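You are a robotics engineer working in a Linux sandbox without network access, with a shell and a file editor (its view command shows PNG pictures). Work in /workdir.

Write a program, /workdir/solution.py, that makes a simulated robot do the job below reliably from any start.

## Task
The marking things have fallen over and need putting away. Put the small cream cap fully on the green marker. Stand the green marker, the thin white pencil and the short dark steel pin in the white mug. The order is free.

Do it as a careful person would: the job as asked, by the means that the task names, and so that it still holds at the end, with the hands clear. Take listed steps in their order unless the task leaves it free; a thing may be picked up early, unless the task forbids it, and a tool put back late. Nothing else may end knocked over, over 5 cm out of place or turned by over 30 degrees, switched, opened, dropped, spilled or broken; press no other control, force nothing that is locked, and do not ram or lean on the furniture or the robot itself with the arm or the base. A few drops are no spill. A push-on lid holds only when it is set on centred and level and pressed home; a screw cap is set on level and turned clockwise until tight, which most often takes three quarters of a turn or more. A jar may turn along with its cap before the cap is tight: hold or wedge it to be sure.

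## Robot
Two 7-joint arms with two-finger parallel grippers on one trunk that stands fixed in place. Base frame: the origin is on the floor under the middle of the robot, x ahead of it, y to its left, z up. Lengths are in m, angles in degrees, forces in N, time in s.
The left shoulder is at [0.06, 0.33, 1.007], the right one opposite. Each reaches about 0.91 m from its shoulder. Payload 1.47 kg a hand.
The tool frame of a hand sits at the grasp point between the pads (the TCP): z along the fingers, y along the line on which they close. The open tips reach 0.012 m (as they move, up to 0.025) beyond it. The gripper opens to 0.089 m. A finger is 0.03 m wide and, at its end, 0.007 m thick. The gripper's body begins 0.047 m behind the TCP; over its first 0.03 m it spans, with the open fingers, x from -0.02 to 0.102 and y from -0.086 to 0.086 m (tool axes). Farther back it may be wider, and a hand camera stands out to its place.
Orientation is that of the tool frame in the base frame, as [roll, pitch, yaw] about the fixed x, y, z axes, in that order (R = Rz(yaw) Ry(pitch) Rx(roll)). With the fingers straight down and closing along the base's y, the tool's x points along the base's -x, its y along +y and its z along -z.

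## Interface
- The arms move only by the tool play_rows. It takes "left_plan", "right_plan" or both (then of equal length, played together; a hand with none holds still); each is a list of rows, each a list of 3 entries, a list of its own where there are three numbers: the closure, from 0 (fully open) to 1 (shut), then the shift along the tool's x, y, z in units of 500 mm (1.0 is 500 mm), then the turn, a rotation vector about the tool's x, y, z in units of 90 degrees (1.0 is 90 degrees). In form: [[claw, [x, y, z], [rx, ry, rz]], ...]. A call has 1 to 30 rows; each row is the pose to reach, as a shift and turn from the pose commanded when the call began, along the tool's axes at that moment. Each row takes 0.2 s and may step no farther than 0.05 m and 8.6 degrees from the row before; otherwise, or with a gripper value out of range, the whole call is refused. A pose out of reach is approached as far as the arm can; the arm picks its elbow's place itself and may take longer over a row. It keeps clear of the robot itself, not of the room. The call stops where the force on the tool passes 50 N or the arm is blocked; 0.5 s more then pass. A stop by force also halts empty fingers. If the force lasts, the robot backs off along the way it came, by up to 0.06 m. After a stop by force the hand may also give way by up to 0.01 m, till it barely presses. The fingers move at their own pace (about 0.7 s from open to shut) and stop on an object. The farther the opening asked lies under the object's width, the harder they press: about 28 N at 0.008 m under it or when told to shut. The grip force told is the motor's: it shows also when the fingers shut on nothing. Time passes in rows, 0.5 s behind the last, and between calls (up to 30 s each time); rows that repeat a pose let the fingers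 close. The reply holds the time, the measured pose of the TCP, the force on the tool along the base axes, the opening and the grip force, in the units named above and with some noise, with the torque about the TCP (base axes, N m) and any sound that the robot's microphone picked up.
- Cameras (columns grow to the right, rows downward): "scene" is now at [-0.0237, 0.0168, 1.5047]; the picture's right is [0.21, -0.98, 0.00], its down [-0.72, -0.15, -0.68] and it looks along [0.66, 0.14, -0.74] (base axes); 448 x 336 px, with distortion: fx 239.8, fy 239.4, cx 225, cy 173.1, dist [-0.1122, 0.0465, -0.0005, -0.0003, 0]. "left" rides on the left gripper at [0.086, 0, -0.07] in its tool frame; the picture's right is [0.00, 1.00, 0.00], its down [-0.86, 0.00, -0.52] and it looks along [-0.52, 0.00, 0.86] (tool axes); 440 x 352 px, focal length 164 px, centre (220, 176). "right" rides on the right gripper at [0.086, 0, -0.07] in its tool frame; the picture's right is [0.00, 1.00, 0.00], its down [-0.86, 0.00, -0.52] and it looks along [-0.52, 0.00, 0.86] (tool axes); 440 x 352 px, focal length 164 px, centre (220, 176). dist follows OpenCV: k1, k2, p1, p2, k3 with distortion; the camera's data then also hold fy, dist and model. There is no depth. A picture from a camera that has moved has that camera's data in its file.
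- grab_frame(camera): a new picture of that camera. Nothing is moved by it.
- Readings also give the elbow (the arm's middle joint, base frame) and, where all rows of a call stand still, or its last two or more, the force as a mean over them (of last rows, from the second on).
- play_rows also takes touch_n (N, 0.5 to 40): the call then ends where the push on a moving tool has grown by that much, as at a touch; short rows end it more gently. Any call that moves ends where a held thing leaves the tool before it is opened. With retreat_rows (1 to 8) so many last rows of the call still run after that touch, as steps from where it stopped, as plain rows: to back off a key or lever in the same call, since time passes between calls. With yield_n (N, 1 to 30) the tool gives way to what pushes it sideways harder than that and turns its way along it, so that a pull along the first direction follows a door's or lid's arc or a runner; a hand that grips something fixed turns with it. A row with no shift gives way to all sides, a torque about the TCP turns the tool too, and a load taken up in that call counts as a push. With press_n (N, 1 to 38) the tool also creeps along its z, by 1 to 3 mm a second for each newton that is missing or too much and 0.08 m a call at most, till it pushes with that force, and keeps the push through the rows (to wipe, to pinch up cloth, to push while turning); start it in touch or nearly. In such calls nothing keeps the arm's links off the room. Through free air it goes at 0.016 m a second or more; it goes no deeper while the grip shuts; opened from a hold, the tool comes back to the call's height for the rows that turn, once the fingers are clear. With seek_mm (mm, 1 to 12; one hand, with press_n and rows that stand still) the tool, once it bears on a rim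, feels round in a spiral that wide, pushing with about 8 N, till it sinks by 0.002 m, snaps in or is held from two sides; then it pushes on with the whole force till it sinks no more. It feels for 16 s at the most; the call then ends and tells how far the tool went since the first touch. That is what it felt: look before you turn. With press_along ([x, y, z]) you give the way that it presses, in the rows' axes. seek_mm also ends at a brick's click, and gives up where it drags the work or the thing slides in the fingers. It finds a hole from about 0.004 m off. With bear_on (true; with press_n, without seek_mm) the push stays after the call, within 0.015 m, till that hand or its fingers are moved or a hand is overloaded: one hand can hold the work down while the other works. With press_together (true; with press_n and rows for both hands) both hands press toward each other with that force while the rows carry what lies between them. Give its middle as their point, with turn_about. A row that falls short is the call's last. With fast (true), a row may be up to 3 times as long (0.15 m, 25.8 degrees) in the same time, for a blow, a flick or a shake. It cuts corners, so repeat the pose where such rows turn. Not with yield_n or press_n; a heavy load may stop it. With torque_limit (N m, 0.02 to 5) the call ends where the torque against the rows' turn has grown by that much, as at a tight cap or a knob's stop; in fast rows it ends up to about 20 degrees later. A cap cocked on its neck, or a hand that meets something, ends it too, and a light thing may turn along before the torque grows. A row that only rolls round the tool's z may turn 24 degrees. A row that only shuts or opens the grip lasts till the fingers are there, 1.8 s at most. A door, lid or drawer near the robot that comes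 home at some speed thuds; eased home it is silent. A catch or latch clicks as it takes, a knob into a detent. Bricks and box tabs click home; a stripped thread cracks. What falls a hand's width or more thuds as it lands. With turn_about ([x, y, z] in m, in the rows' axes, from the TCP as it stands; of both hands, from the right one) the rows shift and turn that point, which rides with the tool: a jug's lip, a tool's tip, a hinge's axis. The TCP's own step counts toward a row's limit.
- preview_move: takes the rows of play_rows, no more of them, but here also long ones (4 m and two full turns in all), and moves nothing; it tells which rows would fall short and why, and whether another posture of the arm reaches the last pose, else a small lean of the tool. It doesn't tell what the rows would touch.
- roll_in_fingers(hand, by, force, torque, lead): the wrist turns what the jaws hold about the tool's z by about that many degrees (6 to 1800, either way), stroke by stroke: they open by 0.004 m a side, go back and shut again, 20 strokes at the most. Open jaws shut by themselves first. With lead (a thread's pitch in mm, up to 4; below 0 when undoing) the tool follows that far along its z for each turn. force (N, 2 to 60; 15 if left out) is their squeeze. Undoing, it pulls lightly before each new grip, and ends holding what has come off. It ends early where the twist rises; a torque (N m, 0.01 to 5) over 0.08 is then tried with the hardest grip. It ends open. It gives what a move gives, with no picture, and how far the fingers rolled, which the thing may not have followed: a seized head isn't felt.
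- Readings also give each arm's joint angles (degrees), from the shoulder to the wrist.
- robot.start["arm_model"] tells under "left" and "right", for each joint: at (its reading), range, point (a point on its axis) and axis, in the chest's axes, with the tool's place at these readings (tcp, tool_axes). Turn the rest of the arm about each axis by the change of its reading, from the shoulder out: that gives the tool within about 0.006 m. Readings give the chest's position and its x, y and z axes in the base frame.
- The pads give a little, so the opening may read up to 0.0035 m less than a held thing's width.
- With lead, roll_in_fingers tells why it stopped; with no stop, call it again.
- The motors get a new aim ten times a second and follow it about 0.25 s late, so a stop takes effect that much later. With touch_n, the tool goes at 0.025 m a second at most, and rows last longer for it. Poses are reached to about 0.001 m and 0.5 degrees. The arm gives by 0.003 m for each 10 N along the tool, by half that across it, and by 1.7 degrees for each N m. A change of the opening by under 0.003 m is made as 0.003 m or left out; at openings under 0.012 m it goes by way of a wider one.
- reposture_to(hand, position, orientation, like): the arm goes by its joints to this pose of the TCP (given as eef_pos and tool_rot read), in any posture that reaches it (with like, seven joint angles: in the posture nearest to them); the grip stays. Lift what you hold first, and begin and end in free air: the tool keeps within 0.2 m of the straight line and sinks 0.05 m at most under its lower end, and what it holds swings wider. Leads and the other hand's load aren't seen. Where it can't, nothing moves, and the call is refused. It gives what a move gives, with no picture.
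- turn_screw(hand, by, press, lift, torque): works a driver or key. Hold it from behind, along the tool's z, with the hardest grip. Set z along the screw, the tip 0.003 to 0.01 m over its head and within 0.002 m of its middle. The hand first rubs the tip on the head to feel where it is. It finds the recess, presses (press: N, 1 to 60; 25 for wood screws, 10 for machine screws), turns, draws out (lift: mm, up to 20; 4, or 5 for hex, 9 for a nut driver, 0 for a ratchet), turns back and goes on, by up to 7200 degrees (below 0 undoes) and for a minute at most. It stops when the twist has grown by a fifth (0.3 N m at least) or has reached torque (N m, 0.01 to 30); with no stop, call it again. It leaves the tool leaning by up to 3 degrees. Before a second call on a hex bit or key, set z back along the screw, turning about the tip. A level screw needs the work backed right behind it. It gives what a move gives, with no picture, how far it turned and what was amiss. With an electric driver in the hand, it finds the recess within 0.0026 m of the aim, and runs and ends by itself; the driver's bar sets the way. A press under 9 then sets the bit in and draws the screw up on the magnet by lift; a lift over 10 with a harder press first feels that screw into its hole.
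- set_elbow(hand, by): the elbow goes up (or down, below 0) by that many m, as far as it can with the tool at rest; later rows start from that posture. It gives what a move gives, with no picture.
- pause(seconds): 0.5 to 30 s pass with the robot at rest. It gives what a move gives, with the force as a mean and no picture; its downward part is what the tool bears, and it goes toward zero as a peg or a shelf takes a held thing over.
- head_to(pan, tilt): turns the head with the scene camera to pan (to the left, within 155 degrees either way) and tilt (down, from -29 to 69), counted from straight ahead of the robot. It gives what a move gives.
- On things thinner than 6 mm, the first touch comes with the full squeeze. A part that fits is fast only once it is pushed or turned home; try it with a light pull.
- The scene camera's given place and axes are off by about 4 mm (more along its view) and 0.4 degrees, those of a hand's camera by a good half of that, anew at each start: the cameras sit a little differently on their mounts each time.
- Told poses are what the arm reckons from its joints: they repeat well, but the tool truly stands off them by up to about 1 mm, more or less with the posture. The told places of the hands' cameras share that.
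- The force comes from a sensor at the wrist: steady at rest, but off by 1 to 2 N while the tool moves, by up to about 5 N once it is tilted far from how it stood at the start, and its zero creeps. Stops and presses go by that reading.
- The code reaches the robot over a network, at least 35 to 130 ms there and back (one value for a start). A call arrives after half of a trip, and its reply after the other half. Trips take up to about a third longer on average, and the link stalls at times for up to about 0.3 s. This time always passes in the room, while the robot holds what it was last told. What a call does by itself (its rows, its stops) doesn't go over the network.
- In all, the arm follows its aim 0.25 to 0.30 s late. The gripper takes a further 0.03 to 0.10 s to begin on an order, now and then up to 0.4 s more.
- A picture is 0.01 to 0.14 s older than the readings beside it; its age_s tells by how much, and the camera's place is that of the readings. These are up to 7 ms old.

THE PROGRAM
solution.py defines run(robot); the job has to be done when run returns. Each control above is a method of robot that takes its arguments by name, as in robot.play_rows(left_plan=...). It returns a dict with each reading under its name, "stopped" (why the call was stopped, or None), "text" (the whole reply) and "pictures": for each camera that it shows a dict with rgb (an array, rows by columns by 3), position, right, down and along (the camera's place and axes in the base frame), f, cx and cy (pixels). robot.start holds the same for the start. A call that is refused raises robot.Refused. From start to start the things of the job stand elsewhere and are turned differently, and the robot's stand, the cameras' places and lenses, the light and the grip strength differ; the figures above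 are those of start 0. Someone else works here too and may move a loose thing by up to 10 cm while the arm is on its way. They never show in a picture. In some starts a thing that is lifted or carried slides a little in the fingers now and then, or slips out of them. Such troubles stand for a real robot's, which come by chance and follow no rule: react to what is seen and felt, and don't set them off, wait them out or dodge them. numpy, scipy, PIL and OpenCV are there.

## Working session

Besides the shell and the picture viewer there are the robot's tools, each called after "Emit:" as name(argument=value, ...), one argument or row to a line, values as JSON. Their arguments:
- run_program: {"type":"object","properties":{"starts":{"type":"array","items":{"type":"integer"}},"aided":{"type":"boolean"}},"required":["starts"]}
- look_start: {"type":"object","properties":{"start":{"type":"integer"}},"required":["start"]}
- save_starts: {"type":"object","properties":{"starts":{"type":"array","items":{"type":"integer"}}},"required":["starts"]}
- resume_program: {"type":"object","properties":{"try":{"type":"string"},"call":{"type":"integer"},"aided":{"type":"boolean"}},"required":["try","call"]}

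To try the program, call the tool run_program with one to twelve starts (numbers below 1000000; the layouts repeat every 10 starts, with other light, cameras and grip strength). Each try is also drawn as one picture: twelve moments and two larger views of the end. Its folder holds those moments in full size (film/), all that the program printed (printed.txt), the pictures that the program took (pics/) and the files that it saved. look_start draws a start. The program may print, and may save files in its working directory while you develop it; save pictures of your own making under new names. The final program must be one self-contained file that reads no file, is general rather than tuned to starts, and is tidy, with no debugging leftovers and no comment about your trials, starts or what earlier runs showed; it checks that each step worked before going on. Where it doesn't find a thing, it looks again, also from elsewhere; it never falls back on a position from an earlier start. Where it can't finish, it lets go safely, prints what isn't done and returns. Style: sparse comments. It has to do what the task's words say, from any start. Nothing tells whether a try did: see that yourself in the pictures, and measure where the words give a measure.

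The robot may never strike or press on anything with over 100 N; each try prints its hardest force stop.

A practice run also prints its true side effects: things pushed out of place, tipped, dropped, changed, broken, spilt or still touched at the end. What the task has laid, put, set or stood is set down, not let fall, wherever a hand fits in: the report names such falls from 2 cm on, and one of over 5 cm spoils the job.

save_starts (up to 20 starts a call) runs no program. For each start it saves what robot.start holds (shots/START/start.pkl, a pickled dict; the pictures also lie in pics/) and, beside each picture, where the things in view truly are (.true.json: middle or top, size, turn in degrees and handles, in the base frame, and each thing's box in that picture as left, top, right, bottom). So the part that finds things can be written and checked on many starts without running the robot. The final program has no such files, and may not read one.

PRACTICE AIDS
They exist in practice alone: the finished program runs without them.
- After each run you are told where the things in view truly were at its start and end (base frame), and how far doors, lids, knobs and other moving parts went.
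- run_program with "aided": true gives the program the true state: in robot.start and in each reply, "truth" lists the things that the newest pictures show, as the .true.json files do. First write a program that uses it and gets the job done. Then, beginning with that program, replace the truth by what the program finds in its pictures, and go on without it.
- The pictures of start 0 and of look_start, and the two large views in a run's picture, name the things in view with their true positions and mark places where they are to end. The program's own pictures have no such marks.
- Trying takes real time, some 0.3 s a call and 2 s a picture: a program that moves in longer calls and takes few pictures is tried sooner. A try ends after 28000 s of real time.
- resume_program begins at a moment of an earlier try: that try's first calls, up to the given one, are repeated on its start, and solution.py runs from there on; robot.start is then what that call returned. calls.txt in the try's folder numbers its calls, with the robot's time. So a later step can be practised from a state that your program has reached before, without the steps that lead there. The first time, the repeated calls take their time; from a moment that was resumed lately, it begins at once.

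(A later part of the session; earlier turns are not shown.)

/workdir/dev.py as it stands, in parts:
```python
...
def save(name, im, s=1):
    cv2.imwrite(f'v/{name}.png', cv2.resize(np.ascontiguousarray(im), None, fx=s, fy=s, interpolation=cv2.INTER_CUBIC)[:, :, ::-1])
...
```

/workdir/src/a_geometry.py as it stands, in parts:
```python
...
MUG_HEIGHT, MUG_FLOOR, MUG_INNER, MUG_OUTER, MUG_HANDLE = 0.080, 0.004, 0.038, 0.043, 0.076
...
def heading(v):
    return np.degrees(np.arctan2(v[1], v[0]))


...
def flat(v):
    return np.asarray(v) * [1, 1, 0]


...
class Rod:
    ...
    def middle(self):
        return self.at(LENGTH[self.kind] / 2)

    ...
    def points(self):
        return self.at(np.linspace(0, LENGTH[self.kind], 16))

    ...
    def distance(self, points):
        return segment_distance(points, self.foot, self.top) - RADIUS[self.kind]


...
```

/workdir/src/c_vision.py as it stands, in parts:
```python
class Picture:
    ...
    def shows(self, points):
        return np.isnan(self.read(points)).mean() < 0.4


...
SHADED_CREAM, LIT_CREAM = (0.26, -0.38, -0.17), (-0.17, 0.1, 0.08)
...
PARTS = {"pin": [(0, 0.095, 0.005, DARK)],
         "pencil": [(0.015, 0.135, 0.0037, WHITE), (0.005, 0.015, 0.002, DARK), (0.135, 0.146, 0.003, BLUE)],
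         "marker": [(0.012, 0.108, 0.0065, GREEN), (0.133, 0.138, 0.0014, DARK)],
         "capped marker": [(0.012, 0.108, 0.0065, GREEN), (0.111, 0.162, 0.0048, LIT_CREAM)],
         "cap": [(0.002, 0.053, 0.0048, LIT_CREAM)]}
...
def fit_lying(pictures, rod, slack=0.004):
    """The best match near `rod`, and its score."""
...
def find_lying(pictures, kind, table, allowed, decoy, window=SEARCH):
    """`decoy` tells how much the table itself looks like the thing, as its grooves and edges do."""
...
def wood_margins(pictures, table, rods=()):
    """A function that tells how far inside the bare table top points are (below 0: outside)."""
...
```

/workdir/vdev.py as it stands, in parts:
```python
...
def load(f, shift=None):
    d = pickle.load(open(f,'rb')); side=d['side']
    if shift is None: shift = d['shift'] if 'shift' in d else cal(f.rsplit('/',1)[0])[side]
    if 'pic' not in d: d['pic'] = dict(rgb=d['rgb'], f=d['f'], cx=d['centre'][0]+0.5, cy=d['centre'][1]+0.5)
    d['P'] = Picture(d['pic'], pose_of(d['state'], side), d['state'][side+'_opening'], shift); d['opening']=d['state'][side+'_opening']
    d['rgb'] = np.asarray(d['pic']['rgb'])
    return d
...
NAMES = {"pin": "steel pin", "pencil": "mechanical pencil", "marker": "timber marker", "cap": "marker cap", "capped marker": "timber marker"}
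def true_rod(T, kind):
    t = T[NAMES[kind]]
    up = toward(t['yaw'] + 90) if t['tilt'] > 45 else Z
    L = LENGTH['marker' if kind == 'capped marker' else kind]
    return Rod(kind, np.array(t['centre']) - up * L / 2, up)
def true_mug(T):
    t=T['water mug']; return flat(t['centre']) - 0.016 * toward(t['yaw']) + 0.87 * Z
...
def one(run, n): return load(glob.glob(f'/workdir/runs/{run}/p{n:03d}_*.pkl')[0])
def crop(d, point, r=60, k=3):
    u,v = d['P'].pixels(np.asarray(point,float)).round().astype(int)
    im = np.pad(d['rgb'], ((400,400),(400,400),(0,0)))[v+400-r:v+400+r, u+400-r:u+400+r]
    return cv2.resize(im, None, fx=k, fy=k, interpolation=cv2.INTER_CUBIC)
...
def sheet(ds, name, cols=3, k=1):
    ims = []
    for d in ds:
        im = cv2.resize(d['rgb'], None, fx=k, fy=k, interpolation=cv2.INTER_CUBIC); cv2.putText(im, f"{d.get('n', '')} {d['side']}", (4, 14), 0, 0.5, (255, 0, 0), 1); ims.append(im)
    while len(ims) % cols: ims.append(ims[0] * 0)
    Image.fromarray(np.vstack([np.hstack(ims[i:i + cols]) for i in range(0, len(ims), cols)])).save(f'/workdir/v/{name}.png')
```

```bash
cd /workdir && for s in 233 238 237; do echo == $s; grep -v "find_lying find\|find_mug" runs/050_start$s/log.txt | cut -c1-220 | sed -n '12,110p'; done
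```

```text
== 233
[50] done survey 
[50] done choose_grasp cap left cap interim True cost 3.40 yaw 57
[52] find_standing_cap find n=1 0.25 err [  75.5 -116.8   17. ] tilt 90 hd 0/58
[54] mouth_sign mouth_first -0.30 hd 55
[56] mouth_sign mouth_first 0.43 hd -125
[56] done choose_grasp cap left cap interim True cost 2.66 yaw -125
[59] fit_lying confirm cap 0.65 err [ 6.9  7.  -3.5] tilt 90 hd -126/58
[59] fit_lying confirm cap 0.65 err [ 6.9  7.  -3.5] tilt 90 hd -126/58
[61] done lower 3.8
[63] fit_lying confirm cap 0.67 err [5.8 5.1 1.3] tilt 90 hd -126/58
[63] fit_lying confirm cap 0.67 err [5.8 5.1 1.3] tilt 90 hd -126/58
[65] in hand marker cap left [ 0.8  1.1 19.3] model [-0.5  0.  19. ] tilt 93 exp 90 op 0.0152
[65] done grasp 
[68] done lower -0.1
[70] done put_down 
[70] done choose_grasp cap right cap interim False cost 0.29 yaw -90
[70] done pick 
[70] done choose_grasp marker left marker interim False cost 0.17 yaw -1
[72] done choose_grasp marker left marker interim False cost 0.17 yaw -1
[75] fit_lying confirm marker 0.76 err [-0.2 -0.4  2.8] tilt 90 hd -1/0
[75] fit_lying confirm marker 0.76 err [-0.2 -0.4  2.8] tilt 90 hd -1/0
[77] done lower -0.8
[79] fit_lying confirm marker 0.75 err [-0.3 -0.8  3. ] tilt 90 hd -1/0
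[79] fit_lying confirm marker 0.75 err [-0.3 -0.8  3. ] tilt 90 hd -1/0
[81] in hand timber marker left [ 0.9 -0.8 21.4] model [ 2.5  0.  19.4] tilt 90 exp 90 op 0.0127
[81] done grasp 
[81] done pick 
[81] done choose_grasp cap right cap interim True cost 1.01 yaw 90
[84] find_standing_cap find n=1 0.32 err [-74.2  21.3  22. ] tilt 90 hd 0/89
[86] mouth_sign mouth_first 0.00 hd 90
[86] TIGHT right view [ 83. 199.  78. -53.] start [101. 224.  78. 217.] goal [102. 227.  78. -53.]
[88] mouth_sign mouth_first 0.57 hd -90
[88] done choose_grasp cap right cap interim False cost 0.29 yaw -90
[89] TIGHT right grasp [ 22. 128.  31. -50.] start [105. 227.  69. -54.] goal [ 22. 128.  31.  92.]
[91] fit_lying confirm cap 0.71 err [ 1.1 -1.2  1.5] tilt 90 hd -91/89
[91] fit_lying confirm cap 0.71 err [ 1.1 -1.2  1.5] tilt 90 hd -91/89
[93] done lower -3.5
[95] fit_lying confirm cap 0.52 err [ 2.1 -2.8 -1. ] tilt 90 hd -96/89
[95] fit_lying confirm cap 0.52 err [ 2.1 -2.8 -1. ] tilt 90 hd -96/89
[97] in hand marker cap right [-10.9  -0.   16.9] model [-12.8   0.   18.9] tilt 90 exp 90 op 0.0152
[97] done grasp 
[97] done pick 
[98] heard None stop stopped in row 4 (right hand): the held thing left the tool; the commanded pose is now the measured one
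[98] in hand marker cap right [-45.4  17.3  63.1] model [-12.8   0.   18.9] tilt 90 exp 96 op 0.0
[98] SETBACK cap_marker the cap slipped out of the right hand
[104] done lower 2.0
[106] done put_down 
[123] find_standing_cap find n=6 0.21 err [338.6 264.1  19.5] tilt 90 hd 0/36
[123] done survey 
[123] done choose_grasp cap left cap interim True cost 1.62 yaw -65
[125] find_standing_cap find n=1 0.60 err [-78.1 -28.6  19.5] tilt 90 hd 0/36
[127] mouth_sign mouth_first 0.00 hd 115
[129] mouth_sign mouth_first 0.48 hd -65
[129] done choose_grasp cap right cap interim False cost 0.85 yaw -65
[129] done choose_grasp cap right cap interim False cost 0.85 yaw -65
[129] done pick 
[129] done choose_grasp marker left marker interim False cost 0.18 yaw 0
[131] done choose_grasp marker left marker interim False cost 0.18 yaw -0
[136] fit_lying confirm marker 0.79 err [-0.  -0.7  0.5] tilt 90 hd -0/0
[136] fit_lying confirm marker 0.79 err [-0.  -0.7  0.5] tilt 90 hd -0/0
[138] done lower 0.8
[140] fit_lying confirm marker 0.74 err [-0.  -0.7  2.3] tilt 90 hd -0/0
[140] fit_lying confirm marker 0.74 err [-0.  -0.7  2.3] tilt 90 hd -0/0
[142] done grasp 
[142] done pick 
[142] done choose_grasp cap right cap interim True cost 3.26 yaw 115
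[145] find_standing_cap find n=1 0.43 err [-90.5 -16.9  21.3] tilt 90 hd 0/36
[147] mouth_sign mouth_first 0.00 hd 116
[147] TIGHT right view [ 84. 160.  78. -29.] start [ 87. 160.  78. 231.] goal [104. 271.  78. -29.]
[149] mouth_sign mouth_first 0.47 hd -64
[149] done choose_grasp cap right cap interim True cost 1.11 yaw -64
[150] TIGHT right grasp [ 22. 111.  31. -23.] start [113. 279.  69. -29.] goal [ 22. 111.  31.  76.]
[153] fit_lying confirm cap 0.78 err [1.8 1.1 0.8] tilt 90 hd -65/36
[153] fit_lying confirm cap 0.78 err [1.8 1.1 0.8] tilt 90 hd -65/36
[155] done lower -2.6
[157] fit_lying confirm cap 0.23 err [ 2.5 -2.9 -0.8] tilt 90 hd -67/36
[157] fit_lying confirm cap 0.35 err [-44.3  96.1  -0.8] tilt 90 hd -59/36
[157] SETBACK grasp the cap has moved
[163] done lower 1.8
[165] done put_down 
[182] find_standing_cap find n=6 0.23 err [341.2 262.9  19.7] tilt 90 hd 0/36
[182] done survey 
[182] done choose_grasp cap left cap interim True cost 1.57 yaw -65
[184] find_standing_cap find n=1 0.56 err [-78.5 -29.8  19.7] tilt 90 hd 0/36
[186] mouth_sign mouth_first 0.00 hd 116
[188] mouth_sign mouth_first 0.48 hd -64
[188] done choose_grasp cap left cap interim True cost 1.06 yaw -64
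[191] fit_lying confirm cap 0.74 err [ 1.8 -2.6 -0.8] tilt 90 hd -64/36
[191] fit_lying confirm cap 0.74 err [ 1.8 -2.6 -0.8] tilt 90 hd -64/36
[193] done lower -2.5
[195] fit_lying confirm cap 0.29 err [ 0.6 -5.7 -2.3] tilt 90 hd -63/36
[195] fit_lying confirm cap 0.35 err [-42.   95.6  -2.3] tilt 90 hd -58/36
[195] SETBACK grasp the cap has moved
[212] find_standing_cap find n=6 0.25 err [337.4 261.8  18.2] tilt 90 hd 0/36
[212] done survey 
[212] done choose_grasp cap left cap interim True cost 1.57 yaw -65
[214] find_standing_cap find n=1 0.64 err [-79.8 -29.7  18.2] tilt 90 hd 0/36
[216] mouth_sign mouth_first -0.30 hd 115
[218] mouth_sign mouth_first 0.47 hd -65
== 238
[48] done survey 
[48] done choose_grasp cap left cap interim True cost 1.59 yaw 91
[50] find_standing_cap find n=1 0.39 err [-131.7   35.1   10.5] tilt 104 hd 0/-111
[52] mouth_sign mouth_first -0.15 hd 93
[54] mouth_sign mouth_first 0.10 hd -87
[54] done choose_grasp cap left cap interim True cost 1.34 yaw -87
[59] fit_lying confirm cap 0.54 err [  1.7   5.  -10. ] tilt 104 hd -86/-111
[59] fit_lying confirm cap 0.62 err [  2.1   8.3 -10. ] tilt 104 hd -92/-111
[61] done lower 3.1
[63] fit_lying confirm cap 0.56 err [ 2.2 -0.2 -5.9] tilt 104 hd -93/-111
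[63] fit_lying confirm cap 0.68 err [ 1.2 35.  -5.9] tilt 104 hd -90/-111
[65] in hand marker cap left [-27.7   0.1  12.5] model [-22.1   0.   18.8] tilt 103 exp 90 op 0.0132
[65] done grasp 
[68] done lower -0.6
[69] MOVED marker cap [0.481, 0.105, 0.883] -> [0.476, 0.11, 0.877] yaw -130.0 -95.0 tilt 103 90 put_down g
[70] done put_down 
[70] done choose_grasp cap right cap interim False cost 0.23 yaw 0
[70] done pick 
[70] done choose_grasp marker left marker interim False cost 0.17 yaw -0
[72] done choose_grasp marker left marker interim False cost 0.17 yaw -1
[77] fit_lying confirm marker 0.87 err [-1.8 -0.2  0.6] tilt 90 hd 0/0
[77] fit_lying confirm marker 0.87 err [-1.8 -0.2  0.6] tilt 90 hd 0/0
[79] done lower -0.7
[81] fit_lying confirm marker 0.83 err [-1.5  0.4  0.9] tilt 90 hd -1/0
[81] fit_lying confirm marker 0.83 err [-1.5  0.4  0.9] tilt 90 hd -1/0
[83] in hand timber marker left [ 3.2 -0.3 19.8] model [ 2.8  0.  19.3] tilt 90 exp 90 op 0.0129
[83] done grasp 
[83] done pick 
[83] done choose_grasp cap right cap interim True cost 2.70 yaw 0
[86] find_standing_cap find n=1 0.23 err [-24.8 111.2  20.9] tilt 90 hd 0/-5
[88] mouth_sign mouth_first 0.00 hd 175
[90] mouth_sign mouth_first 0.53 hd -5
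[90] done choose_grasp cap right cap interim False cost 0.24 yaw -5
[93] fit_lying confirm cap 0.75 err [0.6 0.1 0.4] tilt 90 hd -6/-5
[93] fit_lying confirm cap 0.75 err [0.6 0.1 0.4] tilt 90 hd -6/-5
[95] done lower -1.8
[97] fit_lying confirm cap 0.83 err [ 0.2  0.3 -0.4] tilt 90 hd -6/-5
[97] fit_lying confirm cap 0.83 err [ 0.2  0.3 -0.4] tilt 90 hd -6/-5
[99] in hand marker cap right [-10.8   0.6  17.3] model [-11.8   0.   19. ] tilt 90 exp 90 op 0.0159
[99] done grasp 
[99] done pick 
[100] heard None stop stopped in row 5 (right hand): the held thing left the tool; the commanded pose is now the measured one
[100] in hand marker cap right [-77.7 -13.8  80.8] model [-11.8   0.   19. ] tilt 105 exp 78 op 0.0
[100] SETBACK cap_marker the cap slipped out of the right hand
[110] done unwind 
[114] done lower 0.5
[116] done put_down 
[133] find_standing_cap find n=6 0.28 err [303.6 323.2  14.1] tilt 104 hd 0/-115
[133] done survey 
[133] done choose_grasp cap left pencil interim True cost 1.57 yaw -0
[135] done choose_grasp cap left pencil interim True cost 1.59 yaw -1
[138] fit_lying confirm pencil 0.81 err [-0.3 -0.4 -0.7] tilt 90 hd -0/0
[138] fit_lying confirm pencil 0.81 err [-0.3 -0.4 -0.7] tilt 90 hd -0/0
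[140] done lower -0.2
[142] fit_lying confirm pencil 0.79 err [-0.3 -0.1  0.1] tilt 90 hd -0/0
[142] fit_lying confirm pencil 0.79 err [-0.3 -0.1  0.1] tilt 90 hd -0/0
[143] MOVED marker cap [0.509, 0.034, 0.883] -> [0.516, 0.016, 0.882] yaw 155.0 166.0 tilt 104 100 grasp g
[144] in hand mechanical pencil left [29.8  0.3 22.2] model [29.2  0.  22.2] tilt 90 exp 90 op 0.0081
[144] MOVED marker cap [0.516, 0.016, 0.882] -> [0.515, 0.009, 0.893] yaw 166.0 -172.0 tilt 100 130 grasp g
[144] done grasp 
[147] done lower -0.2
[149] done put_down 
[149] done choose_grasp cap right cap interim False cost 0.21 yaw 72
[149] done pick 
[149] done choose_grasp marker left marker interim False cost 0.18 yaw -0
[151] done choose_grasp marker left marker interim False cost 0.18 yaw -0
[154] fit_lying confirm marker 0.84 err [-0.5  0.7  0.9] tilt 90 hd -1/0
[154] fit_lying confirm marker 0.84 err [-0.5  0.7  0.9] tilt 90 hd -1/0
[156] done lower -1.3
[158] fit_lying confirm marker 0.83 err [-1.   0.7  0.6] tilt 90 hd -1/0
[158] fit_lying confirm marker 0.83 err [-1.   0.7  0.6] tilt 90 hd -1/0
[160] done grasp 
[160] done pick 
[160] done choose_grasp cap right cap interim True cost 2.32 yaw 72
[163] find_standing_cap find n=1 0.17 err [123.8 -66.9   4.6] tilt 130 hd 0/-82
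[165] mouth_sign mouth_first 0.00 hd 57
[165] TIGHT right view [ 76. 166.  78. -78.] start [ 81. 182.  78. 142.] goal [ 79. 197.  78. -78.]
[167] mouth_sign mouth_first 0.00 hd -123
[167] done choose_grasp cap right cap interim False cost 0.20 yaw 57
[168] TIGHT right grasp [ 22.  86.  31. -69.] start [ 84. 198.  70. -77.] goal [22. 86. 31. 77.]
[169] MOVED marker cap [0.515, 0.009, 0.893] -> [0.512, 0.007, 0.878] yaw -172.0 148.0 tilt 130 90 travel go
[170] fit_lying confirm cap 0.21 err [ 2.6 -0.7 -0.9] tilt 90 hd 57/-122
[170] fit_lying confirm cap 0.21 err [ 1.5 -2.3 -0.9] tilt 90 hd 57/-122
[170] SETBACK grasp the cap has moved
[176] done lower 0.4
[178] done put_down 
[195] find_standing_cap find n=6 0.27 err [307.1 352.1  19.6] tilt 90 hd 0/-122
[195] done survey 
[195] done choose_grasp cap right cap interim False cost 0.20 yaw 57
[195] done pick 
[195] done choose_grasp marker left marker interim False cost 0.21 yaw -90
[197] done choose_grasp marker left marker interim False cost 0.21 yaw -91
[200] fit_lying confirm marker 0.71 err [0.7 0.7 0.6] tilt 90 hd -90/-90
[200] fit_lying confirm marker 0.71 err [0.7 0.7 0.6] tilt 90 hd -90/-90
[202] done lower -1.0
[204] fit_lying confirm marker 0.67 err [0.6 1.2 0.6] tilt 90 hd -90/-90
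[204] fit_lying confirm marker 0.67 err [0.6 1.2 0.6] tilt 90 hd -90/-90
[206] done grasp 
[206] done pick 
== 237
[49] done survey 
[49] done choose_grasp cap right cap interim False cost 0.70 yaw 165
[49] done pick 
[49] done choose_grasp marker left marker interim False cost 0.18 yaw -1
[51] done choose_grasp marker left marker interim False cost 0.18 yaw -0
[55] fit_lying confirm marker 0.75 err [-5.7 -0.2 -4. ] tilt 90 hd -0/0
[55] fit_lying confirm marker 0.75 err [-5.7 -0.2 -4. ] tilt 90 hd -0/0
[57] done lower 3.8
[59] fit_lying confirm marker 0.82 err [-0.2 -0.3  0.8] tilt 90 hd -1/0
[59] fit_lying confirm marker 0.82 err [-0.2 -0.3  0.8] tilt 90 hd -1/0
[61] in hand timber marker left [ 4.6 -0.1 20. ] model [ 2.6  0.  19.3] tilt 90 exp 90 op 0.0129
[61] done grasp 
[61] done pick 
[61] done choose_grasp cap right cap interim False cost 0.70 yaw 165
[63] find_standing_cap find n=1 0.30 err [  0.2 117.8  19.8] tilt 87 hd 0/-107
[65] mouth_sign mouth_first 0.29 hd 162
[67] mouth_sign mouth_first -0.13 hd -18
[67] done choose_grasp cap right cap interim False cost 0.56 yaw 162
[70] fit_lying confirm cap 0.89 err [ 2.3 -1.6 -0.7] tilt 87 hd 164/-107
[70] fit_lying confirm cap 0.89 err [ 2.3 -1.6 -0.7] tilt 87 hd 164/-107
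[72] done lower -1.1
[74] fit_lying confirm cap 0.94 err [ 2.5 -2.  -0.8] tilt 87 hd 164/-107
[74] fit_lying confirm cap 0.94 err [ 2.5 -2.  -0.8] tilt 87 hd 164/-107
[76] in hand marker cap right [-8.2  0.6 18.2] model [-12.5   0.   18.8] tilt 88 exp 90 op 0.0148
[76] done grasp 
[76] done pick 
[82] TIGHT right line_up [ 64.  72. 136.   9.] start [113. 100. 136. 105.] goal [ 64.  72. 137.   9.]
[85] fit_newcomer line_up cap 0.76 dfoot [ 0.3 -0.   0.6] dang 0.3
[86] fit_held_marker line_up 0.79 dtop [-0.6 -0.   1. ] dang 0.0
[89] fit_newcomer line_up cap 0.77 dfoot [1.  0.  4.6] dang 0.4
[90] fit_held_marker line_up 0.87 dtop [ 0.2 -0.   0.6] dang 0.5
[92] fit_newcomer line_up cap 0.75 dfoot [ 0.  -0.  -3.3] dang 1.9
[93] fit_held_marker line_up 0.85 dtop [-0.7 -0.  -0. ] dang 0.0
[93] TIGHT right line_up [ 62.  72. 136.   9.] start [ 66.  75. 139.  10.] goal [ 62.  72. 136.   9.]
[97] fit_newcomer line_up cap 0.73 dfoot [-0.9 -0.   1.2] dang 2.2
[98] fit_held_marker line_up 0.84 dtop [-0.2 -0.   0.8] dang 0.6
[98] TIGHT right line_up [ 63.  71. 136.   9.] start [ 62.  69. 133.   8.] goal [ 63.  71. 136.   9.]
[102] fit_newcomer line_up cap 0.73 dfoot [-0.9  0.   5. ] dang 2.3
[103] fit_held_marker line_up 0.83 dtop [-0.4 -0.  -0.1] dang 0.0
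[103] PRESS dist 0.473 [142, -39, -108, 109, -6, 7, -2] [0.248, -0.4113, 1.223] z [ 0.47  0.71 -0.53] left [10, 9, 19, 123, 110, 22, -92]
[106]   slide 35.0 did [-13.4   1.    0.5] [0.4, 0.0, 1.3] 
[107]   slide 3.0 did [-1.6 -0.1 -0.1] [1.8, -0.7, 2.7] 
[108]   slide 3.0 did [-1.6  0.5 -0. ] [3.3, -0.6, 4.2] 
[109] done press_cap False
[109] TIGHT right line_up [ 65.  70. 134.   9.] start [ 59.  63. 126.  -1.] goal [ 65.  70. 134.   9.]
[113] fit_newcomer line_up cap 0.75 dfoot [ 0.1 -0.  -4.8] dang 3.8
[114] fit_held_marker line_up 0.88 dtop [-0.  -0.   0.4] dang 0.1
[114] TIGHT right line_up [ 60.  69. 133.   9.] start [ 65.  76. 139.  12.] goal [ 60.  69. 133.   9.]
[116] fit_newcomer line_up cap 0.78 dfoot [0.  0.  0.4] dang 0.3
[117] fit_held_marker line_up 0.82 dtop [-0.4 -0.   0.9] dang 0.1
[120] fit_newcomer line_up cap 0.73 dfoot [0.1 0.  5.7] dang 3.3
[121] fit_held_marker line_up 0.88 dtop [-0.4 -0.   0.9] dang 0.2
[124] fit_newcomer line_up cap 0.73 dfoot [ 1.3  0.  -4.2] dang 1.2
[125] fit_held_marker line_up 0.83 dtop [-0.9 -0.   0.5] dang 0.5
[125] TIGHT right line_up [ 58.  69. 133.   9.] start [ 64.  76. 139.  13.] goal [ 58.  69. 133.   9.]
[127] fit_newcomer line_up cap 0.80 dfoot [ 1.3  0.  -0.1] dang 0.3
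[128] fit_held_marker line_up 0.83 dtop [-0.9 -0.  -0.3] dang 0.6
[128] PRESS dist 0.461 [142, -40, -108, 113, -6, 1, -2] [0.249, -0.4141, 1.2211] z [ 0.51  0.71 -0.49] left [10, 9, 19, 123, 110, 22, -92]
[130]   slide 35.0 did [-34.5  -0.2  -0.7] [-0.9, 0.2, 0.5] 
[131]   slide 3.0 did [-3.   0.3  0.4] [0.1, 0.0, 0.1] 
[132]   slide 3.0 did [-1.8 -0.1  0.5] [1.1, 0.3, 1.4] 
[133]   slide 3.0 did [-1.3 -0.1 -0.2] [3.0, 0.0, 3.1] 
[134]   slide 3.0 did [-1.5  0.7  0.4] [4.4, 0.1, 4.2] 
[135]   slide 3.0 did [-1.9  0.4  0.3] [5.8, 0.0, 5.2] 
[136] heard snap stop 
[136]   slide 3.0 did [-2.1 -0.   0.6] [7.5, 0.0, 5.2] 
[137]   slide 1.5 did [-0.5 -0.2  0.2] [7.4, 0.1, 5.9] 
[138]   slide 1.5 did [-0.7  0.5  0.3] [8.2, 0.1, 6.4] 
[139]   slide 4.0 did [ 1.5 -0.5 -0.4] [6.7, 0.0, 5.0] 
[140]   slide 3.3 did [ 2.  -0.  -0.5] [4.9, 0.3, 3.8] 
[141]   slide 2.5 did [ 1.3 -0.8 -0.5] [3.4, 0.0, 2.8] 
[142]   slide 1.8 did [ 1.1 -0.  -0.1] [2.5, 0.0, 2.5] 
[143]   slide 1.4 did [ 0.7 -0.  -0.4] [2.3, -0.1, 1.7] 
[144]   slide 1.1 did [ 0.6 -0.2 -0.1] [1.7, -0.1, 1.8] 
[145]   slide 1.0 did [0.1 0.2 0.2] [1.2, 0.0, 1.4] 
[145] done press_cap True
[151] done lower 1.3
[153] done put_down 
[153] done cap_marker 
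[155] END {'marker': (89, 0.869), 'mug': (0, 0.87), 'pencil': (90, 0.87), 'pin': (90, 0.869), 'cap': (89, 0.87)} low 1.155 cpu 55 time 242.4
```

```bash
cd /workdir && python - <<'E'
from vdev import *
ds=[one('050_start231',n) for n in range(10,20)]
c=np.array(ds[0]['truth']['marker cap']['centre'])
ims=[crop(d,c,40,3) for d in ds]
Image.fromarray(np.vstack([np.hstack(ims[:5]),np.hstack(ims[5:])])).save('v/a.png')
sheet(ds[:6],'b')
rod=true_rod(ds[0]['truth'],'cap')
for d in ds: print(d['P'].shows(rod.points()), round(fit_lying([d['P']],rod)[0],2))
E
```

```text
True 0.06
True 0.1
True 0.04
True 0.13
True 0.09
True 0.1
False 0.35
True 0.05
False 0.35
True 0.09
```

View /workdir/v/a.png

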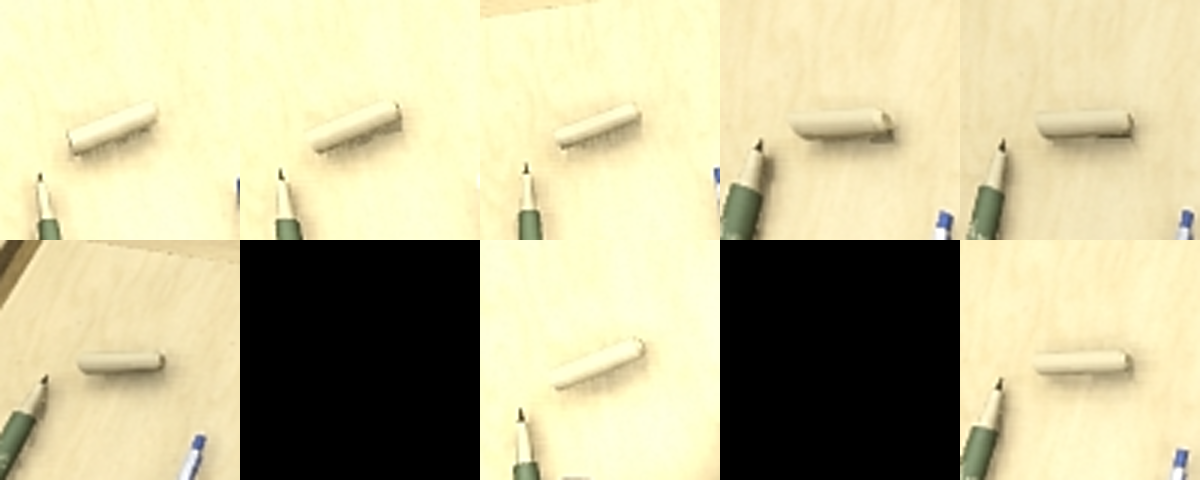

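View /workdir/v/b.png

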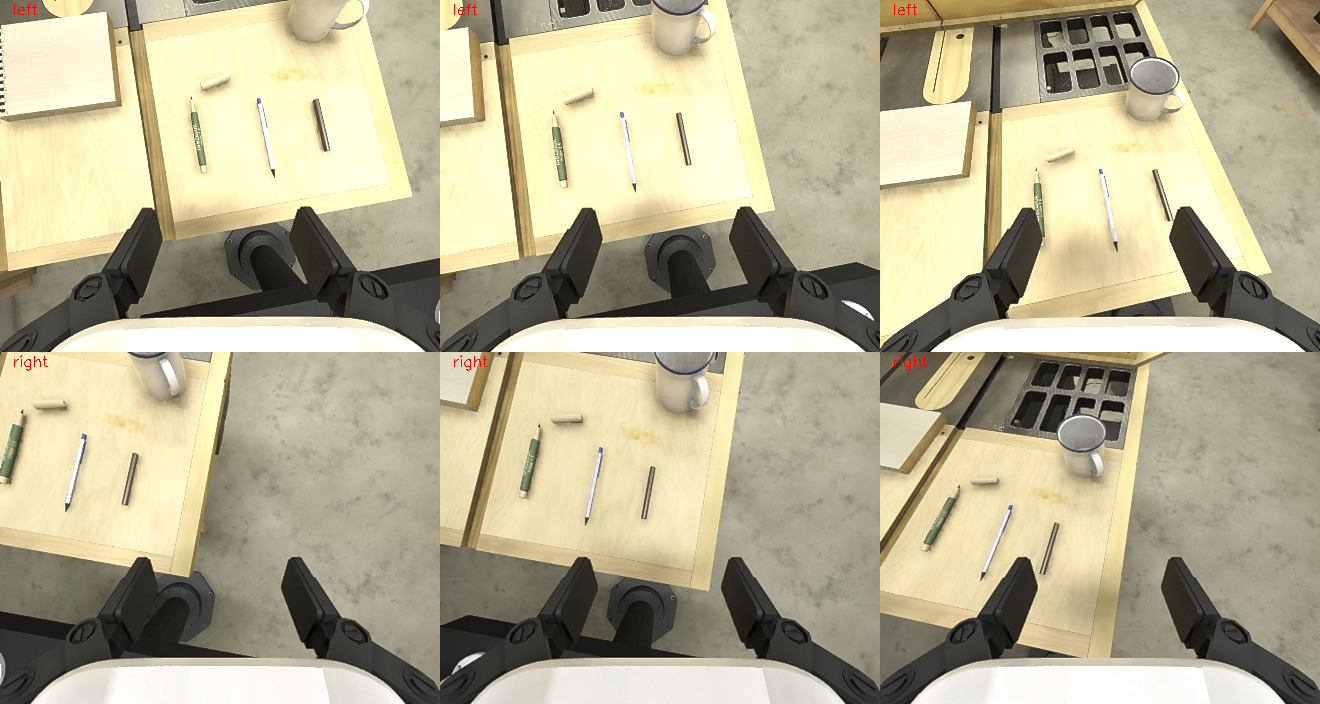

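```bash
cd /workdir && cat /tmp/ev.py; grep -l "tilt [89][0-9]" runs/0*/log.txt >/dev/null; python - <<'E'
import glob,pickle,re
n=0
for r in sorted(glob.glob('/workdir/runs/0*_start*')):
    fs=sorted(glob.glob(r+'/p*_overview.pkl'))
    if len(fs)<=6: continue
    ly=[]
    for f in fs[6:]:
        d=pickle.load(open(f,'rb')); t=d['truth'].get('marker cap'); m=d['truth'].get('timber marker')
        if t and m and 70<t['tilt']<110 and t['centre'][2]<0.89 and t['centre'][2]>0.86 and abs(sum((a-b)**2 for a,b in zip(t['centre'],m['centre']))**.5-0.066)>0.003: ly.append(int(f.split('/p')[-1][:3]))
    if ly: print(r.split('/')[-1], ly[:12], len(ly))
E
```

```text
import sys,time,re
sys.path.insert(0,'/workdir')
from vdev import *
import itertools
pat,kinds=sys.argv[1],sys.argv[2].split(',')
for run in sorted(glob.glob('runs/'+pat)):
    fs=sorted(glob.glob(run+'/p*_*.pkl'))
    groups=[(t,list(g)) for t,g in itertools.groupby(fs,key=lambda f:f.split('/')[-1][5:-4]) if t in('overview','inspect')]
    d0=[load(f) for f in groups[0][1]]; first=[d['P'] for d in d0]
    rods=[Rod(k,*v) for k,v in load(groups[1][1][0])['rods'].items()]
    mg=wood_margins(first,0.87,rods); decoy=partial(body_evidence,first,rods); seen=set()
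    for tag,g in groups[1:]:
        ds=[load(f) for f in g]
        if tag=='overview': ds=ds[:6]
        else: ds=ds[-1:]
        d=ds[-1]; T=d['truth']; P=[x['P'] for x in ds]
        for kind in kinds:
            t=T.get(NAMES[kind])
            if t is None or (kind=='cap' and t['tilt']<45): continue
            c=np.array(t['centre']); others=[Rod(k,*v) for k,v in d['rods'].items() if k!=kind]
            if tag=='overview':
                others=[true_rod(T,k) for k in ('marker','pencil','pin') if NAMES[k]!=NAMES[kind] and T[NAMES[k]]['centre'][2]<0.89]; win=SEARCH
            else:
                near=min(d['rods'],key=lambda k:np.linalg.norm(flat(Rod(k,*d['rods'][k]).middle-P[0].eye)))
                if near!=kind: continue
                win=around(Rod(kind,*d['rods'][kind]).middle,0.13)
            key=(tag,kind,tuple(c.round(2)),None if tag=='overview' else tuple(win.round(2)[:,0]))
            if key in seen: continue
            seen.add(key)
            def al(p):
                f=mg(p)>-0.02; p=flat(p)
                f&=np.minimum(np.linalg.norm(p-[0.06,0.33,0],axis=-1),np.linalg.norm(p-[0.06,-0.33,0],axis=-1))<0.8
                f&=np.linalg.norm(p-flat(true_mug(T)),axis=-1)>MUG_OUTER
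                for r in others: f&=r.distance(p+r.foot[2]*Z)>0.003
                return f
            fits=[]
            bo=best_of
            def spy(x):
                if isinstance(x,list): fits.extend(x)
                return bo(x)
            find_lying.__globals__['best_of']=spy
            find_lying(P,kind,d['table'],al,decoy,win); find_lying.__globals__['best_of']=bo
            ok=lambda r:np.linalg.norm(flat(r.middle-c))<0.02
            tr=max([s for s,r in fits if r and ok(r)],default=0); fs_,fr=max([(s,r) for s,r in fits if r and not ok(r)],default=(0,None),key=lambda x:x[0])
            print(g[0][5:],kind,'true %.2f false %.2f'%(tr,fs_),c,t['tilt'],'' if fr is None else fr.middle[:2].round(2),'<<<' if (tr<0.45 and c[2]<0.89 and tag=='overview') or fs_>0.38 else '',flush=True)
031_start57 [13, 14, 15, 16, 17, 18] 6
031_start60 [14, 15, 16, 17, 18, 19] 6
034_start65 [16, 17, 18, 19, 20, 21, 61, 62, 63, 64, 65, 66] 54
040_start51 [29, 30, 31, 32, 33, 34, 39, 40, 41, 42, 43, 44] 24
040_start65 [18, 19, 20, 21, 22, 23] 6
040_start69 [16, 17, 18, 19, 20, 21, 26, 27, 28, 29, 30, 31] 12
049_start220 [10, 11, 12, 13, 14, 15] 6
049_start221 [10, 11, 12, 13, 14, 15, 20, 21, 22, 23, 24, 25] 24
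049_start222 [10, 11, 12, 13, 14, 15, 20, 21, 22, 23, 24, 25] 24
049_start223 [10, 11, 12, 13, 14, 15] 6
049_start225 [10, 11, 12, 13, 14, 15, 20, 21, 22, 23, 24, 25] 48
049_start226 [10, 11, 12, 13, 14, 15] 6
049_start227 [10, 11, 12, 13, 14, 15, 27, 28, 29, 30, 31, 32] 30
049_start228 [10, 11, 12, 13, 14, 15] 6
049_start229 [10, 11, 12, 13, 14, 15, 20, 21, 22, 23, 24, 25] 24
050_start231 [10, 11, 12, 13, 14, 15, 16, 17, 18, 19, 21, 22] 86
050_start232 [10, 11, 12, 13, 14, 15] 6
050_start233 [10, 11, 12, 13, 14, 15, 29, 30, 31, 32, 33, 34] 24
050_start235 [10, 11, 12, 13, 14, 15] 6
050_start236 [10, 11, 12, 13, 14, 15] 6
050_start237 [10, 11, 12, 13, 14, 15] 6
050_start238 [10, 11, 12, 13, 14, 15, 29, 30, 31, 32, 33, 34] 24
050_start239 [10, 11, 12, 13, 14, 15] 6
```

```bash
cd /workdir && cat > /tmp/capset.py <<'E'
import sys
sys.path.insert(0,'/workdir')
from vdev import *
import itertools
out=[]
for run in sorted(glob.glob('runs/03[14]_start*')+glob.glob('runs/040_start*')+glob.glob('runs/049_start*')+glob.glob('runs/050_start*')):
    fs=sorted(glob.glob(run+'/p*_*.pkl'))
    groups=[(t,list(g)) for t,g in itertools.groupby(fs,key=lambda f:f.split('/')[-1][5:-4]) if t in('overview',)]
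    seen=set()
    for tag,g in groups[1:]:
        d=pickle.load(open(g[min(5,len(g)-1)],'rb')); t=d['truth'].get('marker cap'); m=d['truth'].get('timber marker')
        if not(t and m and 80<t['tilt']<100 and 0.86<t['centre'][2]<0.885): continue
        if abs(np.linalg.norm(np.subtract(t['centre'],m['centre']))-0.066)<0.003: continue
        key=tuple(np.round(t['centre'],2))
        if key in seen: continue
        seen.add(key); out.append((groups[0][1][:6],g[:6]))
pickle.dump(out,open('/tmp/capset.pkl','wb'))
rows=[]
for first,g in out:
    ds=[load(f) for f in g]; T=ds[-1]['truth']; rod=true_rod(T,'cap')
    res=[]
    for d in ds:
        P=d['P']
        if not P.shows(rod.points()): res.append('   -   '); continue
        PARTS['cap']=[(0.002,0.053,0.0048,LIT_CREAM)]; a=fit_lying([P],rod)[0]
        PARTS['cap']=[(0.002,0.053,0.0068,SHADED_CREAM)]; b=fit_lying([P],rod)[0]
        res.append('%3d/%3d'%(a*100,b*100))
    print(g[0][5:22], rod.middle[:2].round(2), int(heading(rod.up)), ' '.join(res))
    rows.append(np.hstack([crop(d,rod.middle,25,3) for d in ds]))
Image.fromarray(np.hstack([np.vstack(rows[0:20:2]),np.vstack(rows[1:20:2])])).save('v/a.png')
E
python /tmp/capset.py
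```

```text
031_start57/p013_ [ 0.57 -0.16] -58  70/ 13  78/  7  77/  7  57/  2  78/ 13  80/  8
031_start60/p014_ [ 0.54 -0.03] 166  72/ 27  87/  2  64/ 26  47/  0  88/  0  61/  4
034_start65/p016_ [0.52 0.02] 93  79/  7  86/  0  79/ 21  77/  7  83/  7    -   
034_start65/p061_ [0.61 0.12] 93  50/  8  48/ 10  63/  9  25/  9  30/ 10  49/  7
040_start51/p029_ [ 0.6  -0.02] 42  24/ 37  29/ 23  30/ 31  85/  5  43/  6  70/  4
040_start51/p100_ [ 0.58 -0.04] -90  31/ 51  41/ 38  48/ 22  51/ 24  41/ 16  61/ 17
040_start65/p018_ [ 0.5 -0. ] -59  74/  1  81/  0    -     54/ 14  75/  4    -   
040_start69/p016_ [0.58 0.08] 74  32/ 14  57/ 15  53/ 16  61/ 16  57/  6  69/  8
040_start69/p026_ [0.58 0.09] 74  38/ 16  44/ 17  50/ 17  71/ 14  63/ 17  82/  9
049_start220/p010 [0.46 0.06] 175  50/ 16  94/ 15  75/ 17  40/  0  83/  4    -   
049_start221/p010 [0.61 0.13] -80   6/  4   6/  1   2/  2   9/ 12   6/  4  10/  8
049_start222/p043 [ 0.46 -0.01] 134  50/  7  81/  2    -     45/  0  64/  7    -   
049_start223/p010 [0.5  0.05] -51   5/  2   3/  2   3/  2  13/  6   3/  3  34/ 34
049_start225/p010 [0.62 0.07] 24  29/ 44  55/  7  41/ 27  46/  2  75/  5  66/  3
049_start226/p010 [ 0.4  -0.05] -79  46/  6    -       -       -     89/  9    -   
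049_start227/p010 [0.56 0.02] -172  23/ 75  67/  4  49/  1  66/ 15  90/  6  76/ 10
049_start227/p027 [0.56 0.03] 31  31/ 44  57/  2  57/ 25  42/ 12  75/  3  81/ 10
049_start228/p010 [0.51 0.13] -56   6/  4   9/  5  10/  2  17/ 26  11/ 14  14/ 20
049_start229/p075 [ 0.47 -0.01] 124  58/  4  89/  0    -     39/  0  81/  1    -   
050_start231/p010 [0.66 0.16] 11   5/  8   9/  8   3/  5  13/ 14   9/ 10  10/  9
050_start231/p105 [0.51 0.15] 59   2/  4   5/  5   8/  2  10/ 15   9/  5  11/  6
050_start232/p010 [0.53 0.07] -22   5/  4   6/  1   9/  4   8/  1   6/  2   4/  4
050_start233/p010 [0.57 0.16] 58  33/ 23  58/ 12  62/ 11  78/ 10  79/  3  80/  5
050_start233/p029 [0.47 0.06] 36   8/  3  14/  2  12/  3  13/ 11  10/  2    -   
050_start235/p010 [0.46 0.06] -18  37/  8  92/ 12  58/  3  88/ 19  88/  7    -   
050_start236/p010 [0.54 0.01] -72   7/  4   7/  2  15/ 16  10/  6   4/  1  23/ 18
050_start237/p010 [ 0.64 -0.16] -107  12/ 20  10/ 14   8/ 17   6/  5   6/  4   6/  1
050_start238/p045 [0.51 0.01] -122  41/  9  63/  0  62/ 18  81/ 11  80/ 10    -   
050_start238/p059 [0.5  0.02] -67  50/ 14  64/  6  60/ 18  49/  8  57/  0    -   
050_start239/p010 [ 0.47 -0.15] 1  18/ 54  20/ 25  19/ 46  85/  5  18/  1  51/  1
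```

View /workdir/v/a.png

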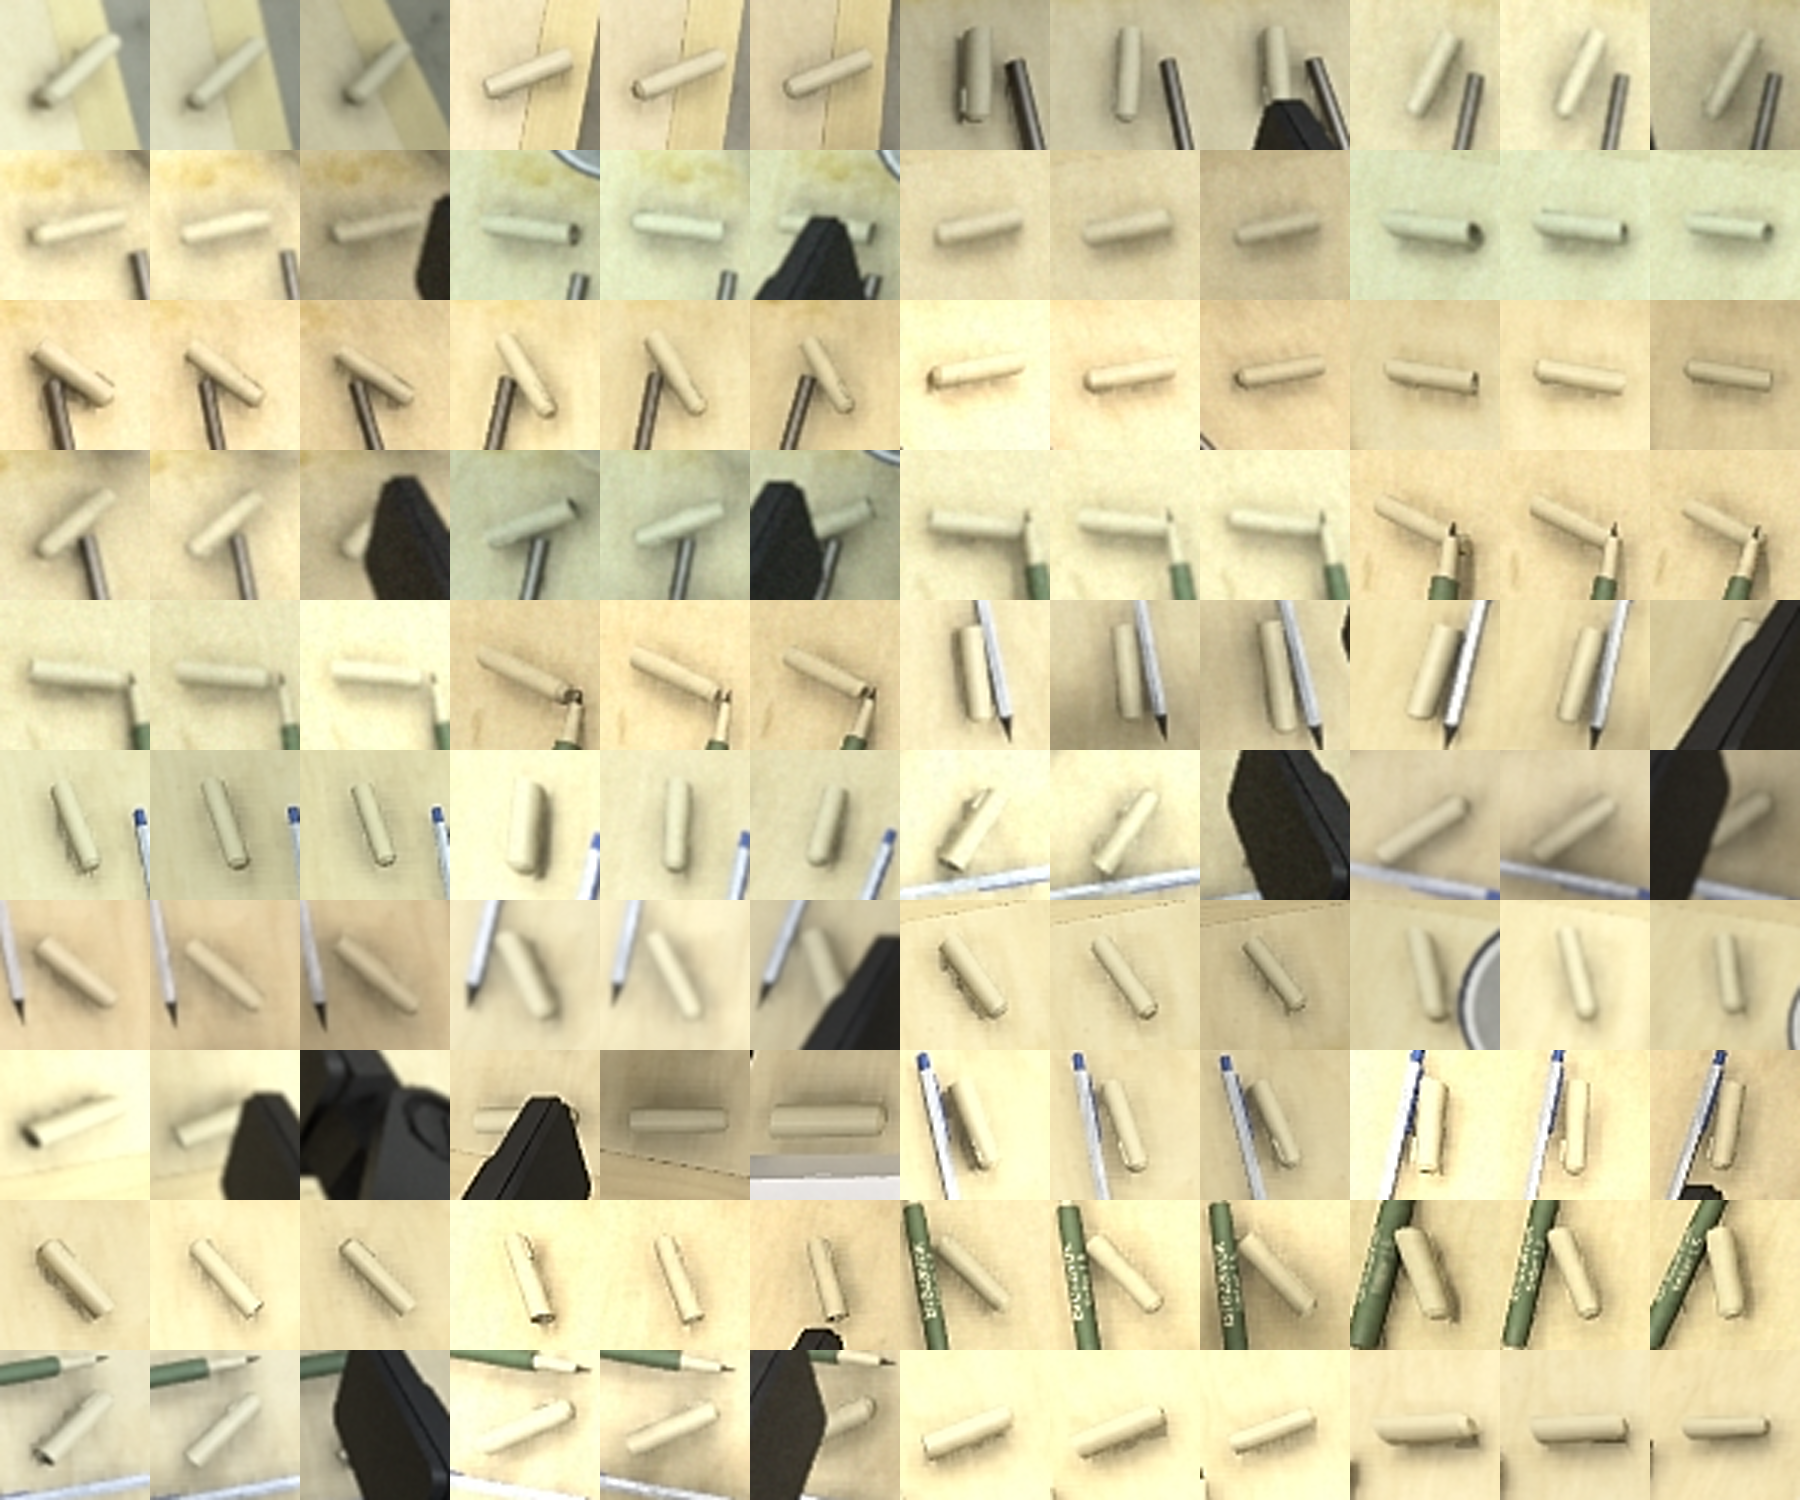

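```bash
cd /workdir && cat > /tmp/cap2.py <<'E'
import sys
sys.path.insert(0,'/workdir')
from vdev import *
import vdev
G=vdev.__dict__
out=pickle.load(open('/tmp/capset.pkl','rb'))
base=G['evidence']
def variant(name):
    def ev(pictures, centres, ways, radius, colour, one_sided=0.2):
        if colour is not LIT_CREAM or name=='base': return base(pictures, centres, ways, radius, colour, one_sided)
        if name=='os4': return base(pictures, centres, ways, radius, colour, 0.4)
        if name=='top':
            return base(pictures, centres+0.003*Z, ways, 0.004, colour, 0.3)
        if name=='top2':
            return base(pictures, centres+0.004*Z, ways, 0.003, colour, 0.2)
        if name=='wide':
            return base(pictures, centres+0.002*Z, ways, 0.0055, colour, 0.3)
    G['evidence']=ev
names=sys.argv[1].split(',')
tot={n:[] for n in names}
for first,g in out:
    ds=[load(f) for f in g]; T=ds[-1]['truth']; P=[d['P'] for d in ds]; d=ds[-1]
    F=[load(f) for f in first]; T0=F[-1]['truth']; F=[x['P'] for x in F]
    rods=[true_rod(T0,k) for k in ('marker','pencil','pin','cap')]
    mg=wood_margins(F,0.87,rods); decoy=partial(body_evidence,F,rods)
    c=np.array(T['marker cap']['centre'])
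    others=[true_rod(T,k) for k in ('marker','pencil','pin') if T[NAMES[k]]['centre'][2]<0.89]
    def al(p):
        f=mg(p)>-0.02; p=flat(p)
        f&=np.minimum(np.linalg.norm(p-[0.06,0.33,0],axis=-1),np.linalg.norm(p-[0.06,-0.33,0],axis=-1))<0.82
        f&=np.linalg.norm(p-flat(true_mug(T)),axis=-1)>MUG_OUTER
        for r in others: f&=r.distance(p+r.foot[2]*Z)>0.003
        return f
    line=[]
    for n in names:
        variant(n); fits=[]; bo=best_of
        def spy(x):
            if isinstance(x,list): fits.extend(x)
            return bo(x)
        G['best_of']=spy; find_lying(P,'cap',d['table'],al,decoy); G['best_of']=bo
        ok=lambda r:np.linalg.norm(flat(r.middle-c))<0.02
        tr=max([s for s,r in fits if r and ok(r)],default=0); fa=max([s for s,r in fits if r and not ok(r)],default=0)
        line.append('%3d/%3d'%(tr*100,fa*100)); tot[n].append((tr,fa))
    print(g[0][5:22],round(d['table'],3),' '.join(line),flush=True)
for n in names:
    a=np.array(tot[n]); print(n,np.sort(a[:,0])[:5].round(2),np.sort(a[:,1])[-5:].round(2),np.sort(a[:,0]-a[:,1])[:5].round(2))
E
(python /tmp/cap2.py base,os4 > /tmp/o1.txt &  python /tmp/cap2.py top,top2 > /tmp/o2.txt; wait); paste /tmp/o1.txt /tmp/o2.txt
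```

```text
Still running in the background as job /tmp/bash_jobs.1000/eff5e12e7314 (pid 12626).
```

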